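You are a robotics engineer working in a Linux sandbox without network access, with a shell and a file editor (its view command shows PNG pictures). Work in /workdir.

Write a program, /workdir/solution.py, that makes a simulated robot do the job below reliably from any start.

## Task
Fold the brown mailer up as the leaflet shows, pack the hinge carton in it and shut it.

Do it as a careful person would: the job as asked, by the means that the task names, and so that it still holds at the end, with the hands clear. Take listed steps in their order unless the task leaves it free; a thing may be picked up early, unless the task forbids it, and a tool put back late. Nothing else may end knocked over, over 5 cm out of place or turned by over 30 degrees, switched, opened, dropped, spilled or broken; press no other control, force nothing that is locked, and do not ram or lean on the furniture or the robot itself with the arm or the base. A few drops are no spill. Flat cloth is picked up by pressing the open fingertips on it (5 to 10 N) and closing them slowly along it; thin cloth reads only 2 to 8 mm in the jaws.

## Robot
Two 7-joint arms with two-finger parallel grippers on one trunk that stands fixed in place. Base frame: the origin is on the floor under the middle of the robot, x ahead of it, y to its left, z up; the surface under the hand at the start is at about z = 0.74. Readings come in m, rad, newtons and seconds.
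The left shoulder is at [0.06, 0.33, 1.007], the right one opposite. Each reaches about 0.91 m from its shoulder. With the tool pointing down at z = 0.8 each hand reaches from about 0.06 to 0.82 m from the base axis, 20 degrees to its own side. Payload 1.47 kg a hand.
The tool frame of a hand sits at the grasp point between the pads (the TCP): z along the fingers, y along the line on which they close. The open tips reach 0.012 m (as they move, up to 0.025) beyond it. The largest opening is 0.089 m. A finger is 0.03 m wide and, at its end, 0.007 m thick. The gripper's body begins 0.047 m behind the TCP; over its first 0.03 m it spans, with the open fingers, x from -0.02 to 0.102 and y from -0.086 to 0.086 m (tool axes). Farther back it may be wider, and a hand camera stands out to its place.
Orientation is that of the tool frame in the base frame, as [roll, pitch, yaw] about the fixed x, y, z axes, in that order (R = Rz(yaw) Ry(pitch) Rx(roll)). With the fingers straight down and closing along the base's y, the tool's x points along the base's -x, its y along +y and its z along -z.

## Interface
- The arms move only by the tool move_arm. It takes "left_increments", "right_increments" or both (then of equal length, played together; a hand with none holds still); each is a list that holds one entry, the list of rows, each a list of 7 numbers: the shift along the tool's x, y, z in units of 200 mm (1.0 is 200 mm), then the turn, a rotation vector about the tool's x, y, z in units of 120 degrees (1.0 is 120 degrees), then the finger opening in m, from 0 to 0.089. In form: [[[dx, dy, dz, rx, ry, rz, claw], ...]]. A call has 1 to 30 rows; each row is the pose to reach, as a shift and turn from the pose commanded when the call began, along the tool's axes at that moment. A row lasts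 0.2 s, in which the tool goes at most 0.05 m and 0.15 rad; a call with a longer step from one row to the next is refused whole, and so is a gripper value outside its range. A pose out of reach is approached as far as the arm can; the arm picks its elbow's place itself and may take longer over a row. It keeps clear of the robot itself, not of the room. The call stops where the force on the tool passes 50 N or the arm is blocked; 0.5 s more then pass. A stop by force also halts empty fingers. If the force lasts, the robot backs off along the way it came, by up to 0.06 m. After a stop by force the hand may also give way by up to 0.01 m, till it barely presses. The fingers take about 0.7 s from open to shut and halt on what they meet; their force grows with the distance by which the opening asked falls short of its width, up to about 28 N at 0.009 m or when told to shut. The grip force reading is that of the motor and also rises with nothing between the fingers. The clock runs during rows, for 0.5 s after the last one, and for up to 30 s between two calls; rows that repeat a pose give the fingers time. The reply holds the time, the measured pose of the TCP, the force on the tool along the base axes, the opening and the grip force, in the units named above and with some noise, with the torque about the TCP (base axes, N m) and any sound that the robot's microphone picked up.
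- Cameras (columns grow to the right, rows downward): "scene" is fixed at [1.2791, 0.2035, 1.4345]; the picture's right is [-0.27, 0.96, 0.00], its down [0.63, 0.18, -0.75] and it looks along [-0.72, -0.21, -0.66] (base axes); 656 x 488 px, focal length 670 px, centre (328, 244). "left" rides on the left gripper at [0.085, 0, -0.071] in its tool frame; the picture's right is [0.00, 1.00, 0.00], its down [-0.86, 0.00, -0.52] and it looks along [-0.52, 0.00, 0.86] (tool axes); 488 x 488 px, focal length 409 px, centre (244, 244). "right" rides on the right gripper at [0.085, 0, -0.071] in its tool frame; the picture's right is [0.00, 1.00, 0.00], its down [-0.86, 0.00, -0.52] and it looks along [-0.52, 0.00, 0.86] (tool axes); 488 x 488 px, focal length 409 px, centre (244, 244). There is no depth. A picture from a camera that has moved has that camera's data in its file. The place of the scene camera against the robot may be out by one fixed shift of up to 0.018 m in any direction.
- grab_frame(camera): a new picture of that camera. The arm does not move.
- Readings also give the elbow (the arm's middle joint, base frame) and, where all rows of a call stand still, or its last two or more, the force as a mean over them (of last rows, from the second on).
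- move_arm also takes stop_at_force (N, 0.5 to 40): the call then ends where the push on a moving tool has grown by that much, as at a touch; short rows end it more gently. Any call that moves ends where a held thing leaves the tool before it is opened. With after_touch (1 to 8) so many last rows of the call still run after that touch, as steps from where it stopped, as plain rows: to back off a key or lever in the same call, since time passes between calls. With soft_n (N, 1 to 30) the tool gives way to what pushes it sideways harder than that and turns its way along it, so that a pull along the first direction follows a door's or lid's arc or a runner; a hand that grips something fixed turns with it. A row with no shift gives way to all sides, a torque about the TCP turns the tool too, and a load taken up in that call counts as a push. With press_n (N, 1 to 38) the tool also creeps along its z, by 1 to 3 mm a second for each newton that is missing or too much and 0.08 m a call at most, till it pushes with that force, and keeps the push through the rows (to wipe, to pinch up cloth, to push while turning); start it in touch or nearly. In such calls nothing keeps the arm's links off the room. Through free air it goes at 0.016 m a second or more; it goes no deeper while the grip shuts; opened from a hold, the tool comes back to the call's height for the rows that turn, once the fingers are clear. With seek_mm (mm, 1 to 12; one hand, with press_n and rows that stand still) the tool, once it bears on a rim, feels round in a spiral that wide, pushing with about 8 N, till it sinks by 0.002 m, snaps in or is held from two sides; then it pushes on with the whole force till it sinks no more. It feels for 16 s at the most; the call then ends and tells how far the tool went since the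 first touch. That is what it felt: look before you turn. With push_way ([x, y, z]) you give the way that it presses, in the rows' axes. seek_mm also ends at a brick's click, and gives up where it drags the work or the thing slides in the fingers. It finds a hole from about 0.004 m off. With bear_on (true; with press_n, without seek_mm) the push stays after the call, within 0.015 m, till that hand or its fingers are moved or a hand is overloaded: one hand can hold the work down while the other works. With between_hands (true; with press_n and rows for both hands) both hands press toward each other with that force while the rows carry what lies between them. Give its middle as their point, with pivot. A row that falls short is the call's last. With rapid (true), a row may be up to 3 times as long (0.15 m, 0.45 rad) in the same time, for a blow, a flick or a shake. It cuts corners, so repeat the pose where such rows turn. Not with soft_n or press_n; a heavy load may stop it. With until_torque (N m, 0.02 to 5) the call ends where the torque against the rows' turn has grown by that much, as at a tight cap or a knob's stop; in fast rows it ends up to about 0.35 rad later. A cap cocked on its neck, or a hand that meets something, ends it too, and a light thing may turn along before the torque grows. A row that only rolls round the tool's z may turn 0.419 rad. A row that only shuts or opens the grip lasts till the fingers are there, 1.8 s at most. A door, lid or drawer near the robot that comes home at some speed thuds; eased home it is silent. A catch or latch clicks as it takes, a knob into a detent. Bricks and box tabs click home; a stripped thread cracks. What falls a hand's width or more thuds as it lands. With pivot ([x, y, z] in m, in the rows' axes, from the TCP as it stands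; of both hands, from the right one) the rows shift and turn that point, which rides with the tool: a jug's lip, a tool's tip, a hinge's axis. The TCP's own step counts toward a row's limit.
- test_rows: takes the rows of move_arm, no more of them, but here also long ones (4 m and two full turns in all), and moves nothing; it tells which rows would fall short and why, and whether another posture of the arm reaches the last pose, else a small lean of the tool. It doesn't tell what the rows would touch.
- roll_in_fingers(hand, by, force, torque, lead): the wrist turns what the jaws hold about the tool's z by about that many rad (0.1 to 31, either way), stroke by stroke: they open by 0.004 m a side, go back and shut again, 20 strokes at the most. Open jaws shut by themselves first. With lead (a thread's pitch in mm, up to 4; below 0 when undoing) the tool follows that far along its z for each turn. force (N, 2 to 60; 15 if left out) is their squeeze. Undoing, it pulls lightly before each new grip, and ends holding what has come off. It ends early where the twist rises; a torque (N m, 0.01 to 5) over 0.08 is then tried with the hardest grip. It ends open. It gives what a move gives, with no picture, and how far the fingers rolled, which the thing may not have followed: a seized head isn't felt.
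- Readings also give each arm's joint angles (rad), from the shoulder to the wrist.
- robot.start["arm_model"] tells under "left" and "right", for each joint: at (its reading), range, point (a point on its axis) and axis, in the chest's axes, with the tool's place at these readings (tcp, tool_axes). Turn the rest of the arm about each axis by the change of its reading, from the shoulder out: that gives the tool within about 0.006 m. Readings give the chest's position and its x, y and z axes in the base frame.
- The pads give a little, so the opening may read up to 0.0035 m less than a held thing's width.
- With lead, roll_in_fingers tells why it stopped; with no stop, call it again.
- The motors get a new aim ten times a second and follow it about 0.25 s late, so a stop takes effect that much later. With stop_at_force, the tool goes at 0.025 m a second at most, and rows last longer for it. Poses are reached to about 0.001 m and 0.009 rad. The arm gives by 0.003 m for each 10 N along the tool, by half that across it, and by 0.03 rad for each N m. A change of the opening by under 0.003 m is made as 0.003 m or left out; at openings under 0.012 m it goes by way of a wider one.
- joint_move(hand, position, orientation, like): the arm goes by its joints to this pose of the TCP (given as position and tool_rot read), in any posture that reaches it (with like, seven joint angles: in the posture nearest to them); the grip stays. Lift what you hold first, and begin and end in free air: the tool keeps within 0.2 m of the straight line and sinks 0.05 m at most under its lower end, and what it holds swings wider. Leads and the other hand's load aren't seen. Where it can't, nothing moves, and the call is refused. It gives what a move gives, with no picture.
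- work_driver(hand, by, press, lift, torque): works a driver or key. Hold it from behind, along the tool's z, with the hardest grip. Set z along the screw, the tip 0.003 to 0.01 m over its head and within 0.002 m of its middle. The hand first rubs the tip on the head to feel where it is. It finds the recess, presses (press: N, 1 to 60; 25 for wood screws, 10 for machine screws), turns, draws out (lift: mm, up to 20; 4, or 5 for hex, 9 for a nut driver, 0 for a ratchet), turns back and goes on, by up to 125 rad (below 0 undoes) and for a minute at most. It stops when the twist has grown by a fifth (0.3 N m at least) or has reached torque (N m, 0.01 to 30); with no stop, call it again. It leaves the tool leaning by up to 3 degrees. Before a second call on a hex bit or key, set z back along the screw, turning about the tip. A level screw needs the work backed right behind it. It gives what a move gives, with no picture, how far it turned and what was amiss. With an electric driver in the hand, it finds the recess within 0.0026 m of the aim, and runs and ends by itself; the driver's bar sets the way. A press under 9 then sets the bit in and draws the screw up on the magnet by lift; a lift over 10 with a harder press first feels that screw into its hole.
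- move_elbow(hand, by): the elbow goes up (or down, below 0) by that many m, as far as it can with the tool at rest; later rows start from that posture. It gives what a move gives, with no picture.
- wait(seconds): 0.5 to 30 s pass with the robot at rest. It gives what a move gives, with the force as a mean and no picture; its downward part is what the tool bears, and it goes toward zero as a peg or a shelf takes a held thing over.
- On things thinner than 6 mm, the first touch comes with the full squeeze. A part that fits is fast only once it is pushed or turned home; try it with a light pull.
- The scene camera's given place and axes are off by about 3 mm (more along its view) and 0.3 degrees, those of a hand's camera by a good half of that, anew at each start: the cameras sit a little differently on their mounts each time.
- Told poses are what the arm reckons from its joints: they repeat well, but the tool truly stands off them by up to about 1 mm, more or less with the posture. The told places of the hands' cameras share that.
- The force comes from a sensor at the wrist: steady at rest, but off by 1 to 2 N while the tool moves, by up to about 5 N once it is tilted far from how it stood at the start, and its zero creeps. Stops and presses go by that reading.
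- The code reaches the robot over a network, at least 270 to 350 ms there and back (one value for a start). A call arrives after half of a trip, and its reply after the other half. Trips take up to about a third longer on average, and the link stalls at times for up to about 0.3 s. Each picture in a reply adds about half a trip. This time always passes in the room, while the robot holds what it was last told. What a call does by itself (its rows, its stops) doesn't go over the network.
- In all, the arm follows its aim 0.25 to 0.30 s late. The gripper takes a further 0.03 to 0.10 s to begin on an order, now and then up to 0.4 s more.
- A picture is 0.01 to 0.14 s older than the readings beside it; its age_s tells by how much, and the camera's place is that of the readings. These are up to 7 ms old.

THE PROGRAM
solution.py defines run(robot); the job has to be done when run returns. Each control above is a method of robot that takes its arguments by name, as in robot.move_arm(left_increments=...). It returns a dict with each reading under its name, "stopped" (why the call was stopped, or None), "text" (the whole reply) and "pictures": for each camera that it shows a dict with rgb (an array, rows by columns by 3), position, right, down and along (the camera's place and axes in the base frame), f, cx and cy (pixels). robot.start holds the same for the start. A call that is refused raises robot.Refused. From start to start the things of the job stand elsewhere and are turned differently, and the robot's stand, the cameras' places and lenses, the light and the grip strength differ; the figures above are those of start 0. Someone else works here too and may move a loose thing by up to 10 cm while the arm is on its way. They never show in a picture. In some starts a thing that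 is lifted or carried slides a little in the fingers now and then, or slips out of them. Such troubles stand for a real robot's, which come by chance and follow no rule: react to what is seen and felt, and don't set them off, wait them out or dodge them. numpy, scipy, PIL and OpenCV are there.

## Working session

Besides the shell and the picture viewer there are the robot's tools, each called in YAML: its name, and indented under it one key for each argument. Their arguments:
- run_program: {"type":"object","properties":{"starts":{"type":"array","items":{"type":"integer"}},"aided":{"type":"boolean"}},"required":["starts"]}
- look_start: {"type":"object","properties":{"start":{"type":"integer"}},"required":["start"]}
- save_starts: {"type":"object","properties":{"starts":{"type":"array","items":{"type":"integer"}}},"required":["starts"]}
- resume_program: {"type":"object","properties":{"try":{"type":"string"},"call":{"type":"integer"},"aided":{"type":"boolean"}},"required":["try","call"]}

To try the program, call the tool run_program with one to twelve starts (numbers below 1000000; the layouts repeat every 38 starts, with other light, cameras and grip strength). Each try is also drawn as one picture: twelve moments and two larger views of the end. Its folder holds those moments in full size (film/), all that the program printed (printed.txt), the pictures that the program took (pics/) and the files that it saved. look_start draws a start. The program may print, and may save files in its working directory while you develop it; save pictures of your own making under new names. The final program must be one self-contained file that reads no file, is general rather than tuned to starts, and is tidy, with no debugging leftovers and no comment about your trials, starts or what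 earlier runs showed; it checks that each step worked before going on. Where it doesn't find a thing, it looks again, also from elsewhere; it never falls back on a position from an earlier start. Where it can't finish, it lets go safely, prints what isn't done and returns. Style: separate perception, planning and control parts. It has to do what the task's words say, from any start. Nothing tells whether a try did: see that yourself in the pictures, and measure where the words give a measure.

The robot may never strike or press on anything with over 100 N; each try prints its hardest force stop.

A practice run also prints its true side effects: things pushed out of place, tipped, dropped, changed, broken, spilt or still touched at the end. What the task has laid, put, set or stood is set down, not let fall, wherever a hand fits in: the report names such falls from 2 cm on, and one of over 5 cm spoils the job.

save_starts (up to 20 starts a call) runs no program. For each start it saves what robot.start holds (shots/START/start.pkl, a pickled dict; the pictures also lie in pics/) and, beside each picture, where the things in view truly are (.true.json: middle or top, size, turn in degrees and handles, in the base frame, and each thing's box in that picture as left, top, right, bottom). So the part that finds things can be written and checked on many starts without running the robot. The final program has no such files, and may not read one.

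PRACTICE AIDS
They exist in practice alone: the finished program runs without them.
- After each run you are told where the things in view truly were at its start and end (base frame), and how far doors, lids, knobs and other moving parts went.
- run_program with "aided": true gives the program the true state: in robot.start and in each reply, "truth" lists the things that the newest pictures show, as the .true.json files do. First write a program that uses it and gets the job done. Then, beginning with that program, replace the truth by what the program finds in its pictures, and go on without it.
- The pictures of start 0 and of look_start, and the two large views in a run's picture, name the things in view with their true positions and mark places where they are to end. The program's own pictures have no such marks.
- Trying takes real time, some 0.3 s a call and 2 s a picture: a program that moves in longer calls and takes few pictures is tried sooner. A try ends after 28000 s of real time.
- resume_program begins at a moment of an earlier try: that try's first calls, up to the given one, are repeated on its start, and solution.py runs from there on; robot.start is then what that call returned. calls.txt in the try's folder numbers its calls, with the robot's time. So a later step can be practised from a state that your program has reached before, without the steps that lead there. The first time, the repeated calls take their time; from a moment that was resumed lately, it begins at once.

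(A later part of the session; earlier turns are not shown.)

```bash
cd /workdir && cat src/e_strokes.py
```

```text
# ----------------------------------------------------------------------------------------------
# Planning, first part: the strokes of the fingers, as stops in the mailer's frame.
# ----------------------------------------------------------------------------------------------

JAW = 45.0
TIP_CORNERS = np.array([(sx * (8 + 7 * cos(t)), sy * PAD, 7 * sin(t) - 7)
                        for sx in (1, -1) for sy in (1, -1) for t in steps(0, 90, 15)]
                       + [(sx * 8.5, sy * 13, -8) for sx in (1, -1) for sy in (1, -1)])


def leaning(toward, lean):
    """The z axis of a tool whose top leans toward a level direction."""
    return -cos(lean) * Z - sin(lean) * unit(toward)


def drawn_back(one, distance, opening=None):
    return one[0] @ shift(-distance * Z), one[1] if opening is None else opening


def raised(one, height, opening=None):
    return shift(height * Z) @ one[0], one[1] if opening is None else opening


def edge_at(point, way, lean, x, opening, offset):
    """Jaws that close along `way` and lean toward it; `offset` from their middle, the tip is at `point`."""
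    rotation = axes(leaning(way, lean), x)
    return stop(point, rotation[:, 2], x, opening, (0, np.sign(rotation[:, 1] @ way) * offset, 0))


def poke(point, normal, z, x):
    """Shut fingers that touch a face with this outward normal, their middle over `point`."""
    depth = -(TIP_CORNERS @ (axes(z, x).T @ normal)).min()
    return stop(point + depth * normal, z, x)


def pin(point, toward, lean, x):
    """Shut fingers just over a spot of flat card on which they are to lean."""
    return poke(np.array([*point, CARD + 1.5]), Z, leaning(toward, lean), x)


def wall_grip(end, lean=8.0, flip=1):
    """Jaws shut on the front wall, near one end and leaning away from the other."""
    return stop(np.array([end * 32, HALF_WIDTH, 18]), leaning(end * X, lean), flip * end * X, CARD)[0], 0.0


def front_blade(place, flip, y, z, lean=0.0):
    return edge_at(np.array([place, y, z]), Y, lean, flip * X, 0.0, -PAD)


def pry(stop_at, root, length, give):
    """Lifts the edge of a flat panel by friction, far enough that it stays off the table afterwards."""
    radius = length - give
    return ([stop_at(root + radius * cos(angle), radius * sin(angle) - 1) for angle in (*steps(0, 24, 2.5), *steps(29, 70, 5))]
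            + [stop_at(root + length * cos(angle) + gap, length * sin(angle)) for angle, gap in ((60, 3), (45, 8), (30, 16))])


def front_stroke(place, flip, root=HALF_WIDTH):
    """Slips under the raised edge of the front wall and pushes the wall well past upright."""
    def under(angle):
        return front_blade(place, flip, root + 44 * cos(angle), CARD / 2 + 44 * sin(angle),
                           np.interp(angle, [15, 45], [30, 45]))

    entry = [front_blade(place, flip, root + out, up, 30)
             for out, up in ((64, 26), (60, 9), (54, 8.5), (51, 8.5), (48, 8.5), (45.5, 8.5))]
    angles = (*steps(10, 50, 5), *steps(57, 146, 7), 146, 146, *steps(132, 62, 14))
    return entry + [under(angle) for angle in angles] + [raised(under(62), 90)]


def floor_tilt(grip):
    """Swings the floor up about the back wall's crease by the grip on the front wall."""
    return [(turn(X, angle, (0, -HALF_WIDTH, CARD / 2)) @ turn(X, -0.29 * angle, (0, HALF_WIDTH, CARD / 2)) @ grip[0],
             grip[1]) for angle in steps(0, 76, 5)]


def back_hook(mailer, place, flip, angle, load=1.0, gap=0.0):
    """Open jaws over the end of the tuck, with the back wall at this angle."""
    lid = mailer.angles['lid'] + load * np.interp(angle - mailer.angles['back'], [0, 45], [0, 8])
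    panel = mailer.copy({'back': angle, 'lid': lid, 'tuck': 0.27 * lid}).panel('tuck')
    end = apply(panel, (place, TUCK_END, 0))
    point = end - (1.4 + gap) * Y - 20 * Z if panel[1, 1] > 0 else end + 20 * panel[:3, 1] + Y
    return edge_at(point, -Y, 7, flip * X, JAW, JAW / 2)


def back_stroke(mailer, place, flip):
    """Hooks the end of the tuck and draws the back wall, with the lid on it, well past upright."""
    begin = mailer.angles['back']
    entry = back_hook(mailer, place, flip, begin, gap=20)
    leave = back_hook(mailer, place, flip, 72, 0, 12)
    return ([raised(entry, 70), entry]
            + [back_hook(mailer, place, flip, angle) for angle in (*steps(begin, 140, 5), 140)]
            + [back_hook(mailer, place, flip, angle, 0) for angle in steps(134, 72, 8)]
            + [leave, raised(leave, 70)])


def ear_poke(mailer, wall, end, angle, gap=0.0):
    side = 1 if wall == 'front' else -1
    sway = np.interp(angle, [0, 20, 60, 90, 120, 157], [0, 14, 10, 2, -3, -6]) if wall == 'back' else 0
    panel = mailer.panel(wall, mailer.angles[wall] + sway)
    out, inward, up = end * X, panel[:3, 2], side * panel[:3, 1]
    along, normal = cos(angle) * out + sin(angle) * inward, sin(angle) * out - cos(angle) * inward
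    if wall == 'back':
        marks = [0, 60, 90, 120, 157]
        z = -unit(Z + np.interp(angle, marks, [0.72, 0.72, 0.68, 0.5, 0.3]) * out
                  + np.interp(angle, marks, [-0.1, 0.3, 0.45, 0.48, 0.5]) * Y)
    else:
        z = -unit(up + np.interp(angle, [100, 157], [0.45, 0.3]) * out)
    point = (apply(panel, (end * EAR_HINGE, side * HALF_WIDTH, CARD / 2)) + 23 * up
             + np.interp(angle, [0, 90, 146], [33, 31, 33]) * along + (CARD / 2 + gap) * normal)
    return poke(point, normal, z, out)


def ear_stroke(mailer, wall, end, top=172):
    """Pushes an ear nearly flat against its wall, so that it springs back to square."""
    begin = max(0.0, mailer.angles[wall + ' ear', end] - 10)
    entry, leave = ear_poke(mailer, wall, end, begin, 8), ear_poke(mailer, wall, end, 75, 4)
    there = [ear_poke(mailer, wall, end, angle) for angle in (*steps(begin, top, 8), top)]
    back = [ear_poke(mailer, wall, end, angle) for angle in steps(145, 85, 15)]
    return [drawn_back(entry, 110), entry] + there, back + [leave, drawn_back(leave, 110)]


def side_blade(end, place, out, up, lean=0.0):
    return edge_at(np.array([end * out, place, up]), end * X, lean, Y, 0.0, -PAD)


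def side_under(end, angle, radius=94.0, root=HALF_LENGTH):
    return side_blade(end, 25, root + radius * cos(angle), radius * sin(angle),
                      np.interp(angle, [7, 22, 85, 98], [0, 36, 42, 35]))


def side_lift(end, root=HALF_LENGTH, give=3.0, low=0.0):
    """Lifts the edge of a side by friction, leans in under it and pushes the outer wall upright."""
    length = SIDE_END - HALF_LENGTH - give
    there = [raised(side_under(end, angle, np.interp(angle, [0, 7, 22, 30], [length, length - 0.6, 95, 94]), root),
                    low * cos(angle)) for angle in (*steps(0, 22, 1.25), *steps(25, 98, 4))]
    leave = side_under(end, 20, 122, root)
    return there, [side_under(end, angle, 94, root) for angle in steps(86, 22, 13)] + [leave, raised(leave, 90)]


def side_scoop(end):
    """Slips under a side that has been lifted before and pushes the outer wall upright again."""
    entry = side_under(end, 18, 122)
    return [raised(entry, 90), entry] + [side_under(end, angle) for angle in steps(18, 98, 6)]


def side_roll(end, root=HALF_LENGTH):
    """Rolls the inner wall over with one finger, and ends with open jaws down on both sides of the double wall."""
    stroke, way = [], end * X
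    course = ([(roll, 0) for roll in steps(24, 78, 6)] + [(78, share) for share in steps(0.3, 1, 0.14)]
              + [(roll, 1) for roll in steps(78, 135, 4)])
    for roll, share in course:
        top = min(roll - 12, 95)
        panel = Mailer(0, 0, 0, {('outer', end): 90, ('top', end): top, ('inner', end): roll - top}).panel(('inner', end))
        lean = np.interp(roll, [20, 78, 110, 135], [32, 0, 8, 0])
        point = apply(panel, (end * (INNER_HINGE + np.interp(roll, [20, 78, 100, 135], [38, 30, 32, 46])),
                              np.interp(roll, [20, 78], [25, 13]), 0))
        if roll < 90 + lean:
            point = point + PAD * (cos(lean) * way - sin(lean) * Z)
        opening = share * ((HALF_LENGTH + CARD / 2 - point @ way) / cos(lean) + np.interp(roll, [100, 135], [14, 2]))
        stroke.append(edge_at(point + (root - HALF_LENGTH) * way, way, lean, Y, opening, -opening / 2))
    return stroke + [side_vice(end, stroke[-1][1], up) for up in (14, 10, 6.5)]


def side_vice(end, opening, up=6.5):
    return edge_at(np.array([end * (HALF_LENGTH + CARD / 2), 13, up]), end * X, 0, Y, opening, opening / 2)


def side_top(end, up):
    return stop(np.array([end * (HALF_LENGTH - 3.3), 10, up]), -Z, Y)


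def notch_finger(end, angle, depth):
    """Shut fingers on the slanted edge of a back ear, with the back wall at this angle."""
    up, out = cos(angle) * -Y + sin(angle) * Z, sin(angle) * Y + cos(angle) * Z
    corner = (end * EAR_HINGE, -HALF_WIDTH, CARD / 2) + (48 - 0.53 * depth) * out + (41.5 - 0.85 * depth) * up
    return stop(corner, leaning(Y, 8), Y, 0.0, (-8, 0, -7))


def notch_stroke(mailer, end):
    """Draws the back wall upright by an ear, and ends in the notch between that ear and the front one."""
    begin = mailer.angles['back']
    above = notch_finger(end, begin, -8)
    return ([raised(above, 80), above] + [notch_finger(end, begin, depth) for depth in (-3, 0, 3)]
            + [notch_finger(end, angle, 6) for angle in steps(begin, 85, 3)])


def tuck_grip(mailer, end, angle, opening=0.0):
    """Jaws on the tuck from one side."""
    panel = mailer.panel('tuck', angle)
    return stop(apply(panel, (end * 46, TUCK_HINGE - 29, CARD / 2)), -end * X, -panel[:3, 1], CARD)[0], opening


def tuck_stroke(mailer, end, top=112):
    """Comes at the tuck from the side, grips it, and rolls it about its crease."""
    begin = mailer.angles['tuck']
    around, leave = tuck_grip(mailer, end, begin, 50), tuck_grip(mailer, end, 52, 30)
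    return ([drawn_back(around, 90), around] + [tuck_grip(mailer, end, begin, gap) for gap in (35, 20, 10, 0, 0)],
            [tuck_grip(mailer, end, angle) for angle in (*steps(begin, top, 7), top)],
            [tuck_grip(mailer, end, angle) for angle in steps(top, 52, 8)] + [leave] * 3 + [drawn_back(leave, 90)])


def wing_jaw(mailer, end, angle, rise, share=0.0, gap=0.0):
    """From the side, a finger on a wing; with a `share` of 1 the other finger is behind the lid."""
    panel = mailer.panel('lid')
    out, up, inward = end * X, -panel[:3, 1], panel[:3, 2]
    hinge = apply(panel, (end * WING_HINGE, LID_HINGE - 44, CARD / 2))
    point = (hinge + np.interp(angle, [0, 80, 172], [31, 30, 27]) * (cos(angle) * out + sin(angle) * inward)
             + (CARD / 2 + gap) * (sin(angle) * out - cos(angle) * inward) - PAD * (angle < 90) * inward)
    opening = share * ((point - hinge) @ inward + CARD / 2 + np.interp(angle, [100, 130], [10, 0]))
    z = -cos(rise) * out - sin(rise) * up
    rotation = axes(z, up)
    corner = (8, np.sign(rotation[:, 1] @ inward) * opening / 2, -7) - 7 * rotation.T @ out
    return stop(point, z, up, opening, corner)


def wing_stroke(mailer, end, rise):
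    """Pushes a wing round and pinches it nearly flat against the lid, so that it springs back to square."""
    begin = max(0.0, mailer.angles['wing', end] - 15)
    entry, leave = wing_jaw(mailer, end, begin, rise, 0, 10), wing_jaw(mailer, end, 75, rise, 1.15, 8)
    there = ([wing_jaw(mailer, end, angle, rise) for angle in steps(begin, 80, 8)]
             + [wing_jaw(mailer, end, 80, rise, share) for share in steps(0.2, 1, 0.2)]
             + [wing_jaw(mailer, end, angle, rise, 1) for angle in (*steps(89, 176, 8), 176)])
    back = [wing_jaw(mailer, end, angle, rise, 1.15) for angle in steps(160, 85, 12)]
    return [drawn_back(entry, 80), entry] + there, back + [leave, drawn_back(leave, 80)]


def carton_grip(carton, way, lean=0.0, back=0.0):
    """Jaws shut across a carton (base frame). They point along the level `way` as far as they lean."""
    axis = carton.frame[:3, 0] * np.sign(carton.frame[:3, 0] @ way)
    tip = carton.frame[:3, 3] - back * axis + 11 * np.tan(np.radians(lean)) * way + (1 + lean / 20) * Z
    return stop(tip, leaning(-way, lean), way, CARTON[1])[0], 0.0


def carton_turn(carton, end, angle, way):
    """How a carton turns when one of its ends is pushed away along `way`."""
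    axis = end * carton.frame[:3, 0]
    return turn(Z, angle * np.sign(np.cross(axis, way)[2]), carton.frame[:3, 3] - 21 * axis)


def carton_nudge(carton, end, angle, way):
    """Pushes one end of a carton away with the fingertips, to turn it (base frame)."""
    normal = -carton.frame[:3, 1] * np.sign(carton.frame[:3, 1] @ way)
    point = apply(carton.frame, (38 * end, 0, -1)) + CARTON[1] / 2 * normal
    motions = [carton_turn(carton, end, part, way) for part in steps(0, angle, 5)]
    push = [poke(apply(motion, point), motion[:3, :3] @ normal, leaning(-way, 42), way) for motion in motions]
    entry, leave = moved(shift(-15 * way), [push[0], push[-1]])
    return [raised(entry, 70), entry] + push + [leave, raised(leave, 70)]


def packing(flip):
    """Takes the carton over the front wall and onto the floor, tipped forward to keep the gripper off the lid."""
    grip = stop((CARTON[2] / 2 + 1) * Z, -Z, flip * X, CARTON[1])[0]

    def held(y, z, tilt=15, opening=0.0):
        return shift((0, y, z)) @ turn(X, -tilt, (0, CARTON[1] / 2, 0)) @ grip, opening

    inside = ((22, 64), (8, 49), (-3, 26), (-3, 16))
    return ([held(135, 10, 0), held(120, 35, 8), held(100, 65), held(60, 65)] + [held(*spot) for spot in inside],
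            [held(-3, CARD - 1)],
            [held(-3, CARD, 15, 59)] * 4 + [held(*spot, 15, 59) for spot in (*inside[::-1], (70, 70), (90, 130))])


def backstop(end, gap):
    """Shut fingers behind the back wall, leaning back and toward one end."""
    return poke(np.array([0, -HALF_WIDTH - CARD / 2 - 2 - gap, 38]), -Y, -unit((0.68 * end, -0.42, 0.6)), -Y)


def lid_vee(lid, tuck, flip, slack=0.0):
    """Jaws astride the tuck's crease: one fingertip is on the tuck and the other on the lid, or `slack` off it."""
    mailer = Mailer(0, 0, 0, {'back': 90, 'lid': lid, 'tuck': tuck})
    panel, lean = mailer.panel('lid'), np.interp(lid, [0, 66], [-24, 12])
    point = apply(mailer.panel('tuck'), (0, TUCK_HINGE - np.interp(lid, [0, 40, 66, 77], [29, 28, 23, 19]), 1.0))
    opening = (point - panel[:3, 3]) @ panel[:3, 2] / cos(lid - lean) + slack
    return edge_at(point, Y, lean, flip * X, opening, opening / 2)


def lid_finger(lid, flip):
    """Open jaws with one fingertip on the lid, and the other clear of the front wall."""
    point = apply(Mailer(0, 0, 0, {'back': 90, 'lid': lid}).panel('lid'), (0, TUCK_HINGE + 44, 0))
    opening = np.interp(lid, [77, 80], [48, 72])
    return edge_at(point, Y, np.interp(lid, [77, 83], [12, 0]), flip * X, opening, -opening / 2)


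def lid_stroke(mailer, flip):
    """Bends the tuck, swings the lid down with the tuck behind the front wall, and presses the lid flush."""
    def bent(lid):
        return np.interp(lid, [0, 25, 52, 66, 77], [100, 104, 127, 127, 115])

    begin, tuck = np.clip(mailer.angles['lid'], 0, 48), min(mailer.angles['tuck'], 70) - 10
    entry = [lid_vee(begin, angle, flip, np.interp(angle, [tuck, 92, 100], [22, 9, 4]))
             for angle in steps(tuck, bent(begin), 9)]
    return ([drawn_back(entry[0], 70)] + entry + [lid_vee(lid, bent(lid), flip, -1) for lid in steps(begin, 77, 3.5)],
            [lid_finger(lid, flip) for lid in (*steps(78, 83, 1), *steps(85, 93, 2))])
```

```bash
cd /workdir && cat src/f_planner.py
```

```text
# ----------------------------------------------------------------------------------------------
# Planning, second part: what the arms can reach and what they have to keep clear of.
# A rating of 1 or more means room enough, and one under 0 a collision.
# ----------------------------------------------------------------------------------------------

def gap_between(balls, others):
    distances = np.linalg.norm(balls[:, None, :3] - others[None, :, :3], axis=2)
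    return (distances - balls[:, 3:] - others[:, 3]).min()


def card_balls(mailer):
    rims = [np.linspace(rim, np.roll(rim, 1, axis=0), 4, endpoint=False).reshape(-1, 3)
            for rim in map(mailer.outline, PANELS)]
    points = np.vstack(rims)
    return np.column_stack([points, np.full(len(points), CARD)])


def thinned(stops):
    """The stops that differ enough to be worth a check."""
    kept = [stops[0]]
    for one in stops[1:-1]:
        step = inverse(kept[-1][0]) @ one[0]
        if np.linalg.norm(step[:3, 3]) > 30 or np.trace(step[:3, :3]) < 1 + 2 * cos(9):
            kept.append(one)
    return kept + stops[1:][-1:]


def rated(options, rate):
    """The first option with room enough, or else the one with the most room, after its rating."""
    found = -np.inf, None
    for option in options:
        found = max(found, (rate(option), option), key=lambda pair: pair[0])
        if found[0] >= 1:
            break
    return found


def best(options, rate):
    rating, option = rated(options, rate)
    if rating < 0:
        raise Trouble('there is no room for the arms')
    return option


class Planner:
    def __init__(self, arms):
        self.arms, self.things = arms, {}

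    def room(self, balls, ignore=()):
        """The least gap between balls and the things on the table."""
        return min([(block.distance(balls[:, :3]) - balls[:, 3]).min()
                    for name, block in self.things.items() if name not in ignore], default=np.inf)

    def sweep(self, hand, stops, onward=False, ignore=()):
        """Rates one arm on its way along stops, and gives the balls that it fills at each."""
        kinematics, stops = self.arms.kinematics[hand], thinned(stops)
        frames = [frame for frame, _ in stops]
        track = kinematics.follow(self.arms.joints(hand), frames) if onward else kinematics.track(frames)
        if track is None:
            return -np.inf, None
        bodies = [arm_balls(kinematics, joints, opening) for joints, (_, opening) in zip(track, stops)]
        lowest = min((body[4:, 2] - body[4:, 3]).min() for body in bodies) - TABLE
        return min((kinematics.margin(track) - 0.08) / 0.22, kinematics.slack(track) / 20, (lowest + 2) / 6,
                   self.room(np.vstack(bodies), ignore) / 25), bodies

    def rate(self, hand, stops, other=None, ignore=()):
        """Rates a stroke while the other arm fills the balls `other`."""
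        rating, bodies = self.sweep(hand, stops, ignore=ignore)
        if rating < 0 or other is None:
            return rating
        return min(rating, (gap_between(np.vstack(bodies), other) + 5) / 20)

    def rate_pair(self, hand, stops, resting):
        """Rates a stroke while the other hand stays at the last of the stops `resting`."""
        rating, bodies = self.sweep(other_hand(hand), resting)
        return rating if rating < 0 else min(rating, self.rate(hand, stops, bodies[-1]))

    @staticmethod
    def slide(mailer, station):
        """Places of the mailer on its way to a station: it goes away from the leaflet before it turns."""
        turning = wrap(station.yaw - mailer.yaw)
        way = np.hypot(station.x - mailer.x, station.y - mailer.y)
        places = []
        for share in steps(0, 1, 1 / max(2, way / 15, abs(turning) / 4)):
            along, about = min(1, share / 0.4), max(0, (share - 0.2) / 0.8)
            places.append(Mailer(mailer.x + along * (station.x - mailer.x), mailer.y + along * (station.y - mailer.y),
                                 mailer.yaw + about * turning, mailer.angles))
        return places

    def rate_slide(self, hand, grip, mailer, station, then=(), onward=True):
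        """Rates sliding the mailer to a station by a grip, and gives the balls that the arm fills last."""
        places = self.slide(mailer, station)
        stops = [(place.frame @ grip[0], grip[1]) for place in places] + moved(station.frame, then)
        rating, bodies = self.sweep(hand, stops, onward)
        if rating < 0:
            return rating, None
        gaps = [self.room(card_balls(place)) for place in places[::2] + [station]]
        return min(rating, gaps[-1] / 15, 1 + (min(gaps) - min(gaps[0] - 2, 15)) / 15), bodies[-1]

    def stations(self, mailer, here=True):
        """Places for the mailer clear of the leaflet, with its lid toward the robot; the likeliest first."""
        if here:
            yield mailer
        y = self.things['leaflet'].frame[1, 3] + 372
        offsets = [(dx, dy, turning) for dx in (0, -40, 40) for dy in (0, 20) for turning in (0, -15, 15, -30, 30)]
        for dx, dy, turning in sorted(offsets, key=lambda one: abs(one[0]) / 35 + one[1] / 11 + abs(one[2]) / 15):
            yield Mailer(480 + dx, y + dy, -90 + turning, mailer.angles)

    def rate_carton(self, hand, stops, mailer):
        """Rates a stroke at the carton, which has to keep clear of the mailer."""
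        others = np.vstack([self.arms.body(other_hand(hand)), card_balls(mailer)])
        return self.rate(hand, rows_through(stops[0], stops[1:]), others, ('carton',))

    def rate_carry(self, hand, carton, stops, mailer):
        """Rates taking the carton along stops, the first of which grips it."""
        held = inverse(stops[0][0]) @ carton.frame
        centres = np.vstack([apply(frame @ held, (-25 * X, 25 * X)) for frame, _ in rows_through(stops[0], stops[1:])])
        balls = np.column_stack([centres, np.full(len(centres), 33)])
        gaps = [min(self.room(pair, ('carton',)), gap_between(pair, card_balls(mailer))) for pair in balls.reshape(-1, 2, 4)]
        return min(1 + (min(gaps) - min(gaps[0] - 3, 20)) / 20,
                   self.rate_carton(hand, [raised(stops[0], 60, WIDE), *stops], mailer))

    def far_grip(self, carton, mailer):
        """The rating, hand and stop of the best grip with a leaning tool. The jaws may turn the carton a little."""
        def grips():
            for skew, lean in ((0, 0), (0, 22), (0, 35), (12, 35), (12, 47), (22, 35), (22, 45), (12, 57)):
                for hand in HANDS:
                    straight = heading(carton.frame[:3, 3] - self.arms.kinematics[hand].shoulder)
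                    off = wrap(heading(carton.frame[:3, 0]) - straight, 180)
                    for sign in (1, -1) if skew else (1,):
                        yield hand, carton_grip(carton, bearing(straight + off - sign * np.sign(off) * skew), lean, 8)

        return rated(grips(), lambda one: self.rate_carton(one[0], [raised(one[1], 60, WIDE), (one[1][0], WIDE)], mailer))

    def fetch(self, carton, hand, grip, mailer):
        """Stops that bring the carton from a grip to a place in front of the mailer."""
        def ways():
            side = -1 if hand == 'left' else 1
            for ahead, aside, yaw in itertools.product((205, 235), (-20, -70, 20), (45, 25, 65)):
                here = carton.frame[:3, 3]
                there = np.array([mailer.x + ahead, mailer.y + aside, here[2]])
                motion = shift(there - here) @ turn(Z, wrap(side * yaw - heading(grip[0][:3, 0])), here)
                last, = moved(motion, [grip])
                for detour in ([], moved(shift((there - here) * (0.2, 0.6, 0)), [grip])):
                    yield [grip] + moved(shift(7 * Z), [grip, *detour, last]) + [last]

        return best(ways(), lambda stops: self.rate_carry(hand, carton, stops, mailer))

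    def nudge(self, carton, mailer):
        """The rating, hand and stops of a push that turns the carton so that it can be gripped."""
        def rate(option):
            hand, stops, motion = option
            rating = self.rate_carton(hand, stops, mailer)
            return rating if rating < 0 else min(rating, self.far_grip(Block(motion @ carton.frame, CARTON), mailer)[0])

        ways = [(hand, bearing(heading(carton.frame[:3, 3] - self.arms.kinematics[hand].shoulder) + aside))
                for aside in (0, -15) for hand in HANDS]
        return rated([(hand, carton_nudge(carton, end, angle, way), carton_turn(carton, end, angle, way))
                      for angle in (35, 55) for hand, way in ways for end in (1, -1)], rate)

    def route(self, hand, goal, mailer, ignore=()):
        """Joints by way of which an arm gets to the joints `goal` without touching anything."""
        kinematics, begin = self.arms.kinematics[hand], self.arms.joints(hand)
        others = np.vstack([self.arms.body(other_hand(hand)), card_balls(mailer)])

        def lifted(joints):
            tool = kinematics.forward(joints)[0]
            return kinematics.solve(shift(max(40, TABLE + 330 - tool[2, 3]) * Z) @ tool, joints)[0]

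        def gaps(joints):
            body = arm_balls(kinematics, joints, self.arms.opening(hand))
            return [self.room(body, ignore), gap_between(body, others), (body[:, 2] - body[:, 3]).min() - TABLE]

        needed = np.minimum(30, np.minimum(gaps(begin), gaps(goal)) - 3)

        def rate(route):
            along = [gaps(joints) for first, last in zip([begin, *route], route)
                     for joints in np.linspace(first, last, 4 + int(abs(last - first).max() / 0.15))]
            return 1 + ((np.min(along, axis=0) - needed) / np.maximum(needed, 10)).min()

        rest = kinematics.track([rest_pose(hand)])[0]
        out, into = lifted(begin), lifted(goal)
        return best([[goal], [out, goal], [into, goal], [out, into, goal], [rest, goal], [out, rest, into, goal]], rate)


def rest_pose(hand):
    return pose(axes(-Z, X), (400, 380 if hand == 'left' else -380, TABLE + 370))


def viewpoint(target, side, distance=380.0):
    """The tool, pointing down, with its camera aimed at a target from the level direction `side`."""
    rotation = axes(-Z, side)
    return pose(rotation, target - rotation @ (np.array([85, 0, -71]) + distance * unit((-0.42, 0, 0.91)))), WIDE
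```

```bash
cd /workdir && cat src/g_job.py
```

```text
# ----------------------------------------------------------------------------------------------
# Control. With the lid toward the robot, each hand works on the end of the mailer on its side
# while the other holds the front wall.
# ----------------------------------------------------------------------------------------------

WORKER = {1: 'right', -1: 'left'}
END = {'right': 1, 'left': -1}


class Hands:
    """The moves that all steps share. Stops are in the mailer's frame unless said otherwise."""

    def __init__(self, arms, eyes):
        self.arms, self.eyes, self.planner = arms, eyes, Planner(arms)
        self.mailer = None
        self.holds = {}

    @property
    def holder(self):
        return next((hand for hand, hold in self.holds.items() if hold == 'wall'), None)

    def placed(self, stops):
        return moved(self.mailer.frame, stops)

    def where(self, hand):
        return inverse(self.mailer.frame) @ self.arms.told[hand][0], self.arms.told[hand][1]

    def push(self, hand):
        return self.mailer.frame[:3, :3].T @ self.arms.force(hand)

    def stroke(self, hand, stops, **options):
        self.arms.move(hand, self.placed(stops), **options)

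    def travel(self, hand, stops, ignore=()):
        """Takes a free hand to the first of these stops (base frame) in a posture that suits them all."""
        kinematics = self.arms.kinematics[hand]
        track = kinematics.track([frame for frame, _ in thinned(stops)])
        if track is None:
            raise Trouble('the hand cannot get there')
        if abs(stops[0][1] - self.arms.told[hand][1]) > 3:
            self.arms.play(hand, [(self.arms.told[hand][0], stops[0][1])])
        for joints in self.planner.route(hand, track[0], self.mailer, ignore):
            frame = stops[0][0] if np.array_equal(joints, track[0]) else kinematics.forward(joints)[0]
            self.arms.jump(hand, frame, joints)

    def park(self, hand):
        if np.linalg.norm(self.arms.tool(hand)[:3, 3] - rest_pose(hand)[:3, 3]) > 20:
            self.travel(hand, [(rest_pose(hand), self.arms.told[hand][1])])

    def view(self, hand, target, sides):
        """Aims the camera of a free hand at a point, from the first of these bearings that it can."""
        other = self.arms.body(other_hand(hand))
        self.travel(hand, [best([viewpoint(target, bearing(side), distance) for distance in (400, 470) for side in sides],
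                                lambda one: self.planner.rate(hand, [one], other))])

    def watch(self, hand):
        self.view(hand, self.mailer.frame[:3, 3], [-END[hand] * side for side in (60, 90, 30, 120)])

    def look(self, changes=None):
        """Finds the mailer anew; `changes` are the angles that the last stroke should have left."""
        if self.holder and self.arms.opening(self.holder) < 0.3:
            self.let_go(self.holder)
        expected = self.mailer.copy(changes)
        if self.holder:
            expected = expected.held_by(self.arms.tool(self.holder))
        for hand in (None, *(hand for hand in HANDS if hand not in self.holds)):
            if hand:
                self.watch(hand)
            found = self.eyes.mailer(expected, changes or {}, bool(self.holder))
            if found:
                self.mailer = found
                return
        raise Trouble('the mailer is not to be seen')

    def check_place(self):
        """A mailer that no hand holds may have been moved."""
        if not self.holds:
            planned = self.mailer
            self.look()
            if planned.offset(self.mailer) > 25:
                raise Trouble('the mailer has been moved')

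    def reach(self, hand, stops, then=()):
        self.travel(hand, self.placed(stops) + list(then))
        self.check_place()

    def bear_on(self, hand, spot, force):
        self.reach(hand, [raised(spot, 110), spot])
        self.holds[hand] = 'press'
        self.stroke(hand, [raised(spot, 110), raised(spot, 12), spot])
        self.arms.bear(hand, force)

    def let_go(self, hand):
        """Takes the load off a hand, opens it if it grips something, and draws it back."""
        hold, opening = self.holds.pop(hand, None), self.arms.opening(hand)
        if hold in ('wall', 'side') or opening > self.arms.told[hand][1] + 1:
            opening = min(WIDE, opening + {'wall': 17 if self.holds else 29, 'side': 50}.get(hold, 20))
        here = self.arms.tool(hand), opening
        self.arms.move(hand, [here] * 3 + [drawn_back(here, 12), drawn_back(here, 120)])

    def clear_off(self):
        """Lets go of everything and takes both hands out of the way, the one that does not hold first."""
        for hand in sorted(HANDS, key=lambda hand: hand in self.holds):
            if hand in self.holds or self.arms.tool(hand)[2, 3] < TABLE + 220:
                self.let_go(hand)
        for hand in HANDS:
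            self.park(hand)

    def take_hold(self, hand, grip, then=()):
        """Grips the front wall, which may lean outward."""
        aside = shift(30 * cos(self.mailer.angles['front']) * Y)
        opening = 24.0 if self.holder else 44.0
        entry = [(aside @ drawn_back(grip, distance)[0], opening) for distance in (120, 50, 0)]
        self.reach(hand, entry, then)
        self.stroke(hand, entry + [(grip[0], opening * share) for share in (0.7, 0.45, 0.2, 0, 0)])
        self.holds[hand] = 'wall'
        if not 0.3 < self.arms.opening(hand) < 5:
            raise Trouble('the front wall is not in the jaws')

    def hold_with(self, hand):
        """Has this hand hold the front wall, and the other let go."""
        if self.holds.get(hand) != 'wall':
            if hand in self.holds:
                self.let_go(hand)
            other = self.arms.body(other_hand(hand))
            self.take_hold(hand, best([wall_grip(END[hand], lean, flip) for flip in (1, -1) for lean in (8, 25)],
                                      lambda grip: self.planner.rate(hand, self.placed([drawn_back(grip, 120), grip]), other)))
        if other_hand(hand) in self.holds:
            self.let_go(other_hand(hand))

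    def slide_to(self, station):
        if station is not self.mailer:
            grip = self.where(self.holder)
            self.arms.move(self.holder, [(place.frame @ grip[0], 0.0) for place in self.planner.slide(self.mailer, station)])
            self.mailer = station
            self.look()
            if not self.holder or station.offset(self.mailer) > 30:
                raise Trouble('the mailer has slipped in the fingers')

    def set_up(self, hand, strokes, then=lambda station: 1):
        """Has the other hand hold the mailer where this one has room for one of the strokes, and says for which."""
        holder = other_hand(hand)
        self.hold_with(holder)
        grip = self.where(holder)

        def rate(option):
            station, variant = option
            rating, body = self.planner.rate_slide(holder, grip, self.mailer, station)
            if rating >= 0:
                rating = min(rating, self.planner.rate(hand, moved(station.frame, strokes[variant]), body))
            return rating if rating < 0 else min(rating, then(station))

        station, variant = best(itertools.product(self.planner.stations(self.mailer), strokes), rate)
        if station is not self.mailer:
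            self.park(hand)
            self.slide_to(station)
        return variant

    def feel_edge(self, hand, stop_at, way, reach, force):
        """Presses a fingertip on an edge that lies about `reach` out along `way`.

        Gives how far out the edge truly lies, by how much the two arms give under the force, and the height
        of the tip, which is on the table or, beyond the table's rim, a little lower.
        """
        def place(frame):
            return apply(inverse(self.mailer.frame), frame[:3, 3])

        def lag():
            return place(self.arms.tool(hand)) - place(self.arms.told[hand][0])

        self.stroke(hand, [stop_at(reach + 14, up) for up in (20, 8, 4, 0, -4)])
        low = -4.5 + lag()[2]
        self.stroke(hand, [stop_at(reach + 9, low)], stride=4)
        free, holder = self.push(hand) @ way, place(self.arms.tool(other_hand(hand)))
        reach -= force / 2.2
        for _ in range(7):
            self.stroke(hand, [stop_at(reach, low)], stride=4)
            felt = self.push(hand) @ way - free
            if abs(felt - force) < 0.17 * force:
                give = (lag() + holder - place(self.arms.tool(other_hand(hand)))) @ way
                return reach + give, give, low
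            reach -= np.clip((force - felt) / 1.8, -4, 5)
        raise Trouble('the edge of the card is not where it was seen')


class Job(Hands):
    """The steps of the leaflet, the packing and the shutting."""

    def survey(self):
        """Finds the things, and learns how the cameras sit from views of the flat blank."""
        for hand in HANDS:
            frame = self.arms.told[hand][0]
            self.arms.move(hand, [(shift(max(0, TABLE + 380 - frame[2, 3]) * Z) @ frame, WIDE)])
        self.mailer, things = self.eyes.survey()
        self.planner.things = things

    def fold_front(self):
        """One hand pins the floor while the other lifts the front wall by its edge and folds it up."""
        def whole(place, flip):
            return [front_blade(place, flip, 115, 110), front_blade(place, flip, 110, 0)] + front_stroke(place, flip)

        place, flip = best(itertools.product((30, -30), (1, -1)),
                           lambda option: self.planner.rate('left', self.placed(whole(*option))))
        swept = np.vstack(self.planner.sweep('left', self.placed(whole(place, flip)))[1])
        spots = [pin((place, -15), bearing(toward), lean, bearing(toward + roll))
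                 for lean, rolls in ((20, (0, 90, -90)), (33, (90, -90)), (45, (90, -90)))
                 for toward in (-90, -125, -155) for roll in rolls]
        spot = best(spots, lambda one: self.planner.rate('right', self.placed([raised(one, 110), one]), swept))
        self.travel('left', self.placed(whole(place, flip)))
        self.bear_on('right', spot, 26)
        blade, root = functools.partial(front_blade, place, flip), HALF_WIDTH
        if self.mailer.angles['front'] < 14:
            edge, give, _ = self.feel_edge('left', blade, Y, HALF_WIDTH + WALL, 14)
            root = edge - WALL
            self.stroke('left', pry(blade, root, WALL, give))
        self.stroke('left', front_stroke(place, flip, root))
        self.let_go('right')
        self.look({'front': 78})

    def break_back(self):
        """Starts the back wall's crease: the wall is pinned and the floor swung up."""
        spots = [pin((55, -75), bearing(toward), 42, bearing(toward + roll)) for toward in (-30, -55) for roll in (-90, 90)]
        grips = [wall_grip(-1, lean, flip) for lean in (10, 30) for flip in (-1, 1)]

        def rate_spot(station, spot, body):
            return self.planner.rate('right', moved(station.frame, [raised(spot, 110), spot]), body)

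        def rate(option):
            station, grip = option
            rating, body = self.planner.rate_slide('left', grip, self.mailer, station, floor_tilt(grip), False)
            return rating if rating < 0 else min(rating, rated(spots, lambda spot: rate_spot(station, spot, body))[0])

        station, grip = best(itertools.product(self.planner.stations(self.mailer, False), grips), rate)
        tilt = floor_tilt(grip)
        self.park('right')
        self.take_hold('left', grip, [(place.frame @ grip[0], 0.0) for place in self.planner.slide(self.mailer, station)]
                       + moved(station.frame, tilt))
        self.slide_to(station)
        tilt = floor_tilt(self.where('left'))
        body = self.planner.sweep('left', self.placed(tilt), True)[1][-1]
        self.bear_on('right', best(spots, lambda spot: rate_spot(self.mailer, spot, body)), 24)
        self.stroke('left', tilt + tilt[:5:-2] + [tilt[6]])
        self.let_go('right')
        self.stroke('left', tilt[5::-1])
        self.look({'back': 29})

    def fold_back(self):
        """One hand pins a side while the other draws the back wall up by the tuck."""
        self.hold_with('left')
        grip, stroke = self.where('left'), back_stroke(self.mailer, 35, -1)

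        def rate(option):
            station, spot = option
            rating, _ = self.planner.rate_slide('left', grip, self.mailer, station)
            return rating if rating < 0 else min(rating, self.planner.rate_pair(
                'left', moved(station.frame, stroke), moved(station.frame, [raised(spot, 110), spot])))

        spots = [pin((122, 10), X, 45, roll * Y) for roll in (1, -1)]
        station, spot = best(itertools.product(self.planner.stations(self.mailer), spots), rate)
        self.slide_to(station)
        self.bear_on('right', spot, 18)
        self.let_go('left')
        self.reach('left', stroke)
        self.stroke('left', stroke)
        self.look({'back': 70, 'front': 82})

    def fold_ear(self, wall, end):
        hand = WORKER[end]
        self.set_up(hand, {0: sum(ear_stroke(self.mailer, wall, end), [])})
        there, back = ear_stroke(self.mailer, wall, end)
        self.reach(hand, there + back)
        self.stroke(hand, there)
        self.stroke(hand, back)
        self.look({(wall + ' ear', end): 88} | ({'back': 52} if wall == 'back' else {}))

    def lift_side(self, end):
        hand = WORKER[end]
        blade = functools.partial(side_blade, end, 25)
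        whole = [blade(SIDE_END + 14, 90), *sum(side_lift(end), [])]
        self.set_up(hand, {0: whole})
        self.reach(hand, whole)
        edge, give, low = self.feel_edge(hand, blade, end * X, SIDE_END, 6)
        for stroke in side_lift(end, edge - SIDE_END + HALF_LENGTH, give, low):
            self.stroke(hand, stroke)
        self.look({('outer', end): 42, ('top', end): 11})

    def hold_ears(self, end):
        """Keeps both long walls upright with one hand, so that the other is free for the first side."""
        def rate_rolls(station):
            return min(self.planner.rate_pair(WORKER[side], moved(station.frame, side_scoop(side) + side_roll(side)),
                                              moved(station.frame, [side_vice(-side, 9)])) for side in (1, -1))

        hand = WORKER[end]
        self.set_up(hand, {0: notch_stroke(self.mailer, end)}, rate_rolls)
        stroke = notch_stroke(self.mailer, end)
        self.reach(hand, stroke)
        free = self.push(hand)
        self.stroke(hand, stroke)
        self.holds[hand] = 'press'
        for _ in range(2):
            step = np.clip((self.push(hand) - free - 20 * Z) / 2.2, -4, 4) * (0, 1, 1)
            self.stroke(hand, moved(shift(step), [self.where(hand)]))
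        if (self.push(hand) - free)[2] < 10:
            raise Trouble('the fingers have missed the ears')
        self.let_go(other_hand(hand))

    def hold_side(self, end):
        """Has a hand hold its finished double wall, and the other let go."""
        hand = WORKER[end]
        if self.holds.get(hand) != 'side':
            entry = [side_vice(end, 36, 130), side_vice(end, 36)]
            self.reach(hand, entry)
            self.stroke(hand, entry)
            self.pinch_side(end)
        if other_hand(hand) in self.holds:
            self.let_go(other_hand(hand))

    def pinch_side(self, end):
        hand = WORKER[end]
        self.holds[hand] = 'side'
        for opening in (32, 26, 21, 17, 13, 9):
            self.stroke(hand, [side_vice(end, opening)])
        self.stroke(hand, [(side_vice(end, 9)[0], 0.0)] * 3)
        if not 7.5 < self.arms.opening(hand) < 11:
            raise Trouble('the double wall has not come together')

    def roll_side(self, end):
        """Rolls a side over its ears and pinches it till its tab is in the slot. The hand keeps its hold."""
        hand = WORKER[end]
        if self.mailer.angles['outer', end] < 12:
            self.lift_side(end)
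        if self.mailer.angles['inner', -end] > 70:
            self.hold_side(-end)
        else:
            self.hold_ears(-end)
        scoop, roll = side_scoop(end), side_roll(end)
        self.reach(hand, scoop + roll)
        self.look({'back': 88})
        self.stroke(hand, scoop)
        self.stroke(hand, roll)
        self.pinch_side(end)
        self.mailer = self.mailer.copy({('outer', end): 90, ('top', end): 80, ('inner', end): 100})

    def seat_side(self, end):
        """Lets go of a double wall and presses it down flat."""
        hand = WORKER[end]
        if self.holds.get(hand) != 'side':
            self.hold_side(end)
        loose = side_vice(end, 9)[0], 60.0
        self.stroke(hand, [loose] * 4 + [raised(loose, 62)] + [side_top(end, 68)] * 4)
        del self.holds[hand]
        self.stroke(hand, [side_top(end, 56), side_top(end, 47.5)], stride=3)
        self.stroke(hand, [side_top(end, 60), side_top(end, 130)])
        self.look({('outer', end): 90, ('top', end): 90, ('inner', end): 90})

    def fold_tuck(self):
        hand = WORKER[-1]
        entry, there, back = tuck_stroke(self.mailer, -1)
        self.set_up(hand, {0: entry + there + back})
        self.reach(hand, entry + there + back)
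        self.stroke(hand, entry)
        if not 0.3 < self.arms.opening(hand) < 5:
            raise Trouble('the tuck is not in the jaws')
        self.stroke(hand, there)
        self.stroke(hand, back)
        self.look({'tuck': 55})

    def fold_wing(self, end):
        hand = WORKER[end]
        rise = self.set_up(hand, {rise: sum(wing_stroke(self.mailer, end, rise), []) for rise in (34, 45)})
        there, back = wing_stroke(self.mailer, end, rise)
        self.reach(hand, there + back)
        self.stroke(hand, there)
        self.stroke(hand, back)
        self.look({('wing', end): 94})

    def make_room(self, rate):
        """Frees both hands, with the mailer at a place that has a good rating."""
        if rate(self.mailer) < 0.5:
            self.set_up('right', {0: [(inverse(self.mailer.frame) @ rest_pose('right'), 0.0)]}, rate)
        for hand in list(self.holds):
            self.let_go(hand)

    def find_carton(self, near=None):
        """Looks for the carton, if need be from several places."""
        targets = [] if near is None else [near.frame[:3, 3]]
        targets += [np.array([x, self.mailer.y + y, TABLE]) for x, y in ((800, -100), (self.mailer.x, 0), (650, -150))]
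        for target in (None, *targets):
            if target is not None:
                self.park('right')
                self.view('left', target, (150, 180, 120))
            carton = self.eyes.carton(self.mailer)
            if carton:
                self.planner.things['carton'] = carton
                return carton
        raise Trouble('the carton is not to be seen')

    def come_to_carton(self, hand, carton, stops):
        """Takes a hand to the first of these stops (base frame) and gives the motion that the carton has made."""
        self.travel(hand, stops, ('carton',))
        seen = self.find_carton(carton)
        yaw = wrap(heading(seen.frame[:3, 0]) - heading(carton.frame[:3, 0]), 180)
        way = seen.frame[:3, 3] - carton.frame[:3, 3]
        if np.linalg.norm(way) + abs(yaw) > 25:
            return None
        return shift(way) @ turn(Z, yaw, carton.frame[:3, 3])

    def grip_carton(self, hand, carton, stops):
        """Grips the carton at the first of these stops (base frame), unless it has been moved."""
        motion = self.come_to_carton(hand, carton, [raised(stops[0], 70, WIDE), *stops])
        if motion is None:
            return False
        grip, = moved(motion, stops[:1])
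        self.arms.move(hand, [raised(grip, height, WIDE) for height in (70, 25, 0)]
                       + [(grip[0], opening) for opening in (78, 70, 62, 54, 0, 0)])
        if abs(self.arms.opening(hand) - CARTON[1]) > 5:
            raise Trouble('the carton is not in the jaws')
        self.arms.move(hand, [raised(grip, 8)], laden=True)
        return True

    def bring_nearer(self, carton):
        """Sets the carton down in front of the mailer or, if no grip can reach it, turns it."""
        for hand in HANDS:
            self.park(hand)
        rating, option = self.planner.far_grip(carton, self.mailer)
        better, push = self.planner.nudge(carton, self.mailer) if rating < 0.45 else (-np.inf, None)
        if max(rating, better) < 0:
            raise Trouble('the carton is out of reach')
        if better > rating:
            hand, stops, _ = push
            motion = self.come_to_carton(hand, carton, stops)
            if motion is not None:
                self.arms.move(hand, moved(motion, stops))
            return
        hand, grip = option
        stops = self.planner.fetch(carton, hand, grip, self.mailer)
        if self.grip_carton(hand, carton, stops):
            self.arms.move(hand, stops[2:], stride=25, laden=True)
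            self.arms.move(hand, [(stops[-1][0], WIDE)] * 3 + [raised(stops[-1], 70, WIDE)])

    def packed(self):
        carton = self.planner.things.get('carton')
        return bool(carton) and all(abs(apply(inverse(self.mailer.frame), carton.frame[:3, 3])[:2]) < (40, 32))

    def pack(self):
        """Brings the carton within easy reach, grips it from above and sets it down in the mailer."""
        def way_in(option):
            _, sign, flip = option
            there, down, _ = packing(flip)
            grip = carton_grip(carton, sign * carton.frame[:3, 0])
            return [grip, raised(grip, 8)] + self.placed(there + down)

        def rate(option):
            stops = way_in(option)
            return min(self.planner.rate_carry(option[0], carton, stops[:3], self.mailer),
                       self.planner.rate(option[0], rows_through(stops[0], stops[1:]), ignore=('carton',)))

        self.make_room(lambda station: self.planner.rate('left', moved(station.frame, packing(-1)[0]), ignore=('carton',)))
        self.park('right')
        for _ in range(6):
            carton = self.find_carton()
            if self.packed():
                return
            rating, option = rated(itertools.product(('left',), (1, -1), (-1, 1)), rate)
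            if rating < 0.5:
                self.bring_nearer(carton)
                continue
            self.watch('right')
            if self.grip_carton('left', carton, way_in(option)):
                self.put_in('left', option[2])
                self.find_carton()
                return

    def put_in(self, hand, flip):
        there, down, away = packing(flip)
        self.stroke(hand, there[:1], stride=25, laden=True)
        try:
            self.check_place()
        except Trouble:
            self.arms.move(hand, [raised(self.arms.told[hand], -9)])
            raise
        self.stroke(hand, there, stride=20, laden=True)
        self.arms.play(hand, rows_through(self.arms.told[hand], self.placed(down), 4), stop_at_force=5)
        lack = self.where(hand)[0][:3, 3] - down[-1][0][:3, 3]
        self.stroke(hand, moved(shift(lack), away))
        self.look()

    def shut(self):
        """One hand stands behind the mailer while the other shuts the lid."""
        def rate(option, station):
            end, flip = option
            return self.planner.rate_pair(WORKER[-end], moved(station.frame, sum(lid_stroke(self.mailer, flip), [])),
                                          moved(station.frame, [raised(backstop(end, 25), 70), backstop(end, 0)]))

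        options = ((1, 1), (1, -1), (-1, -1), (-1, 1))
        self.planner.things.pop('carton', None)
        self.make_room(lambda station: rated(options, lambda option: rate(option, station))[0])
        end, flip = best(options, lambda option: rate(option, self.mailer))
        stopper, hand = WORKER[end], WORKER[-end]
        swing, press = lid_stroke(self.mailer, flip)
        entry = [raised(backstop(end, 25), 70)] + [backstop(end, gap) for gap in (25, 8, 0)]
        self.park(stopper)
        self.travel(hand, self.placed(swing + press))
        self.reach(stopper, entry)
        self.stroke(stopper, entry)
        self.holds[stopper] = 'stop'
        self.stroke(hand, swing)
        self.stroke(hand, press)
        self.stroke(hand, [raised(press[-1], 15), raised(press[-1], 150)])
        self.let_go(stopper)
        self.look({'lid': 89, 'tuck': 90})

    def steps(self):
        """Each step with its name and with the test that it has worked."""
        def beyond(name, angle):
            return lambda: self.mailer.angles[name] > angle

        step = functools.partial
        yield 'the front wall', self.fold_front, beyond('front', 55)
        yield "the back wall's crease", self.break_back, beyond('back', 17)
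        yield 'the back wall', self.fold_back, beyond('back', 55)
        for end in (1, -1):
            for wall in ('back', 'front'):
                yield f'a {wall} ear', step(self.fold_ear, wall, end), beyond((wall + ' ear', end), 72)
            yield 'an outer side wall', step(self.lift_side, end), beyond(('outer', end), 22)
        for end in (1, -1):
            yield 'an inner side wall', step(self.roll_side, end), beyond(('inner', end), 75)
        for end in (1, -1):
            yield 'a tab', step(self.seat_side, end), lambda end=end: (
                WORKER[end] not in self.holds and self.mailer.angles['inner', end] > 75)
        yield 'the tuck', self.fold_tuck, beyond('tuck', 35)
        for end in (-1, 1):
            yield 'a wing', step(self.fold_wing, end), beyond(('wing', end), 82)
        yield 'the packing of the carton', self.pack, self.packed
        yield 'the shutting of the lid', self.shut, lambda: min(self.mailer.angles['lid'], self.mailer.angles['tuck']) > 80

    def carry_out(self, name, step, done):
        """Tries a step till it has worked."""
        for _ in range(4):
            if done():
                return
            try:
                step()
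            except Trouble as trouble:
                print(f'Trouble with {name}: {trouble}')
                self.clear_off()
                self.look()
        if not done():
            raise Trouble(f'{name} has not worked')
```

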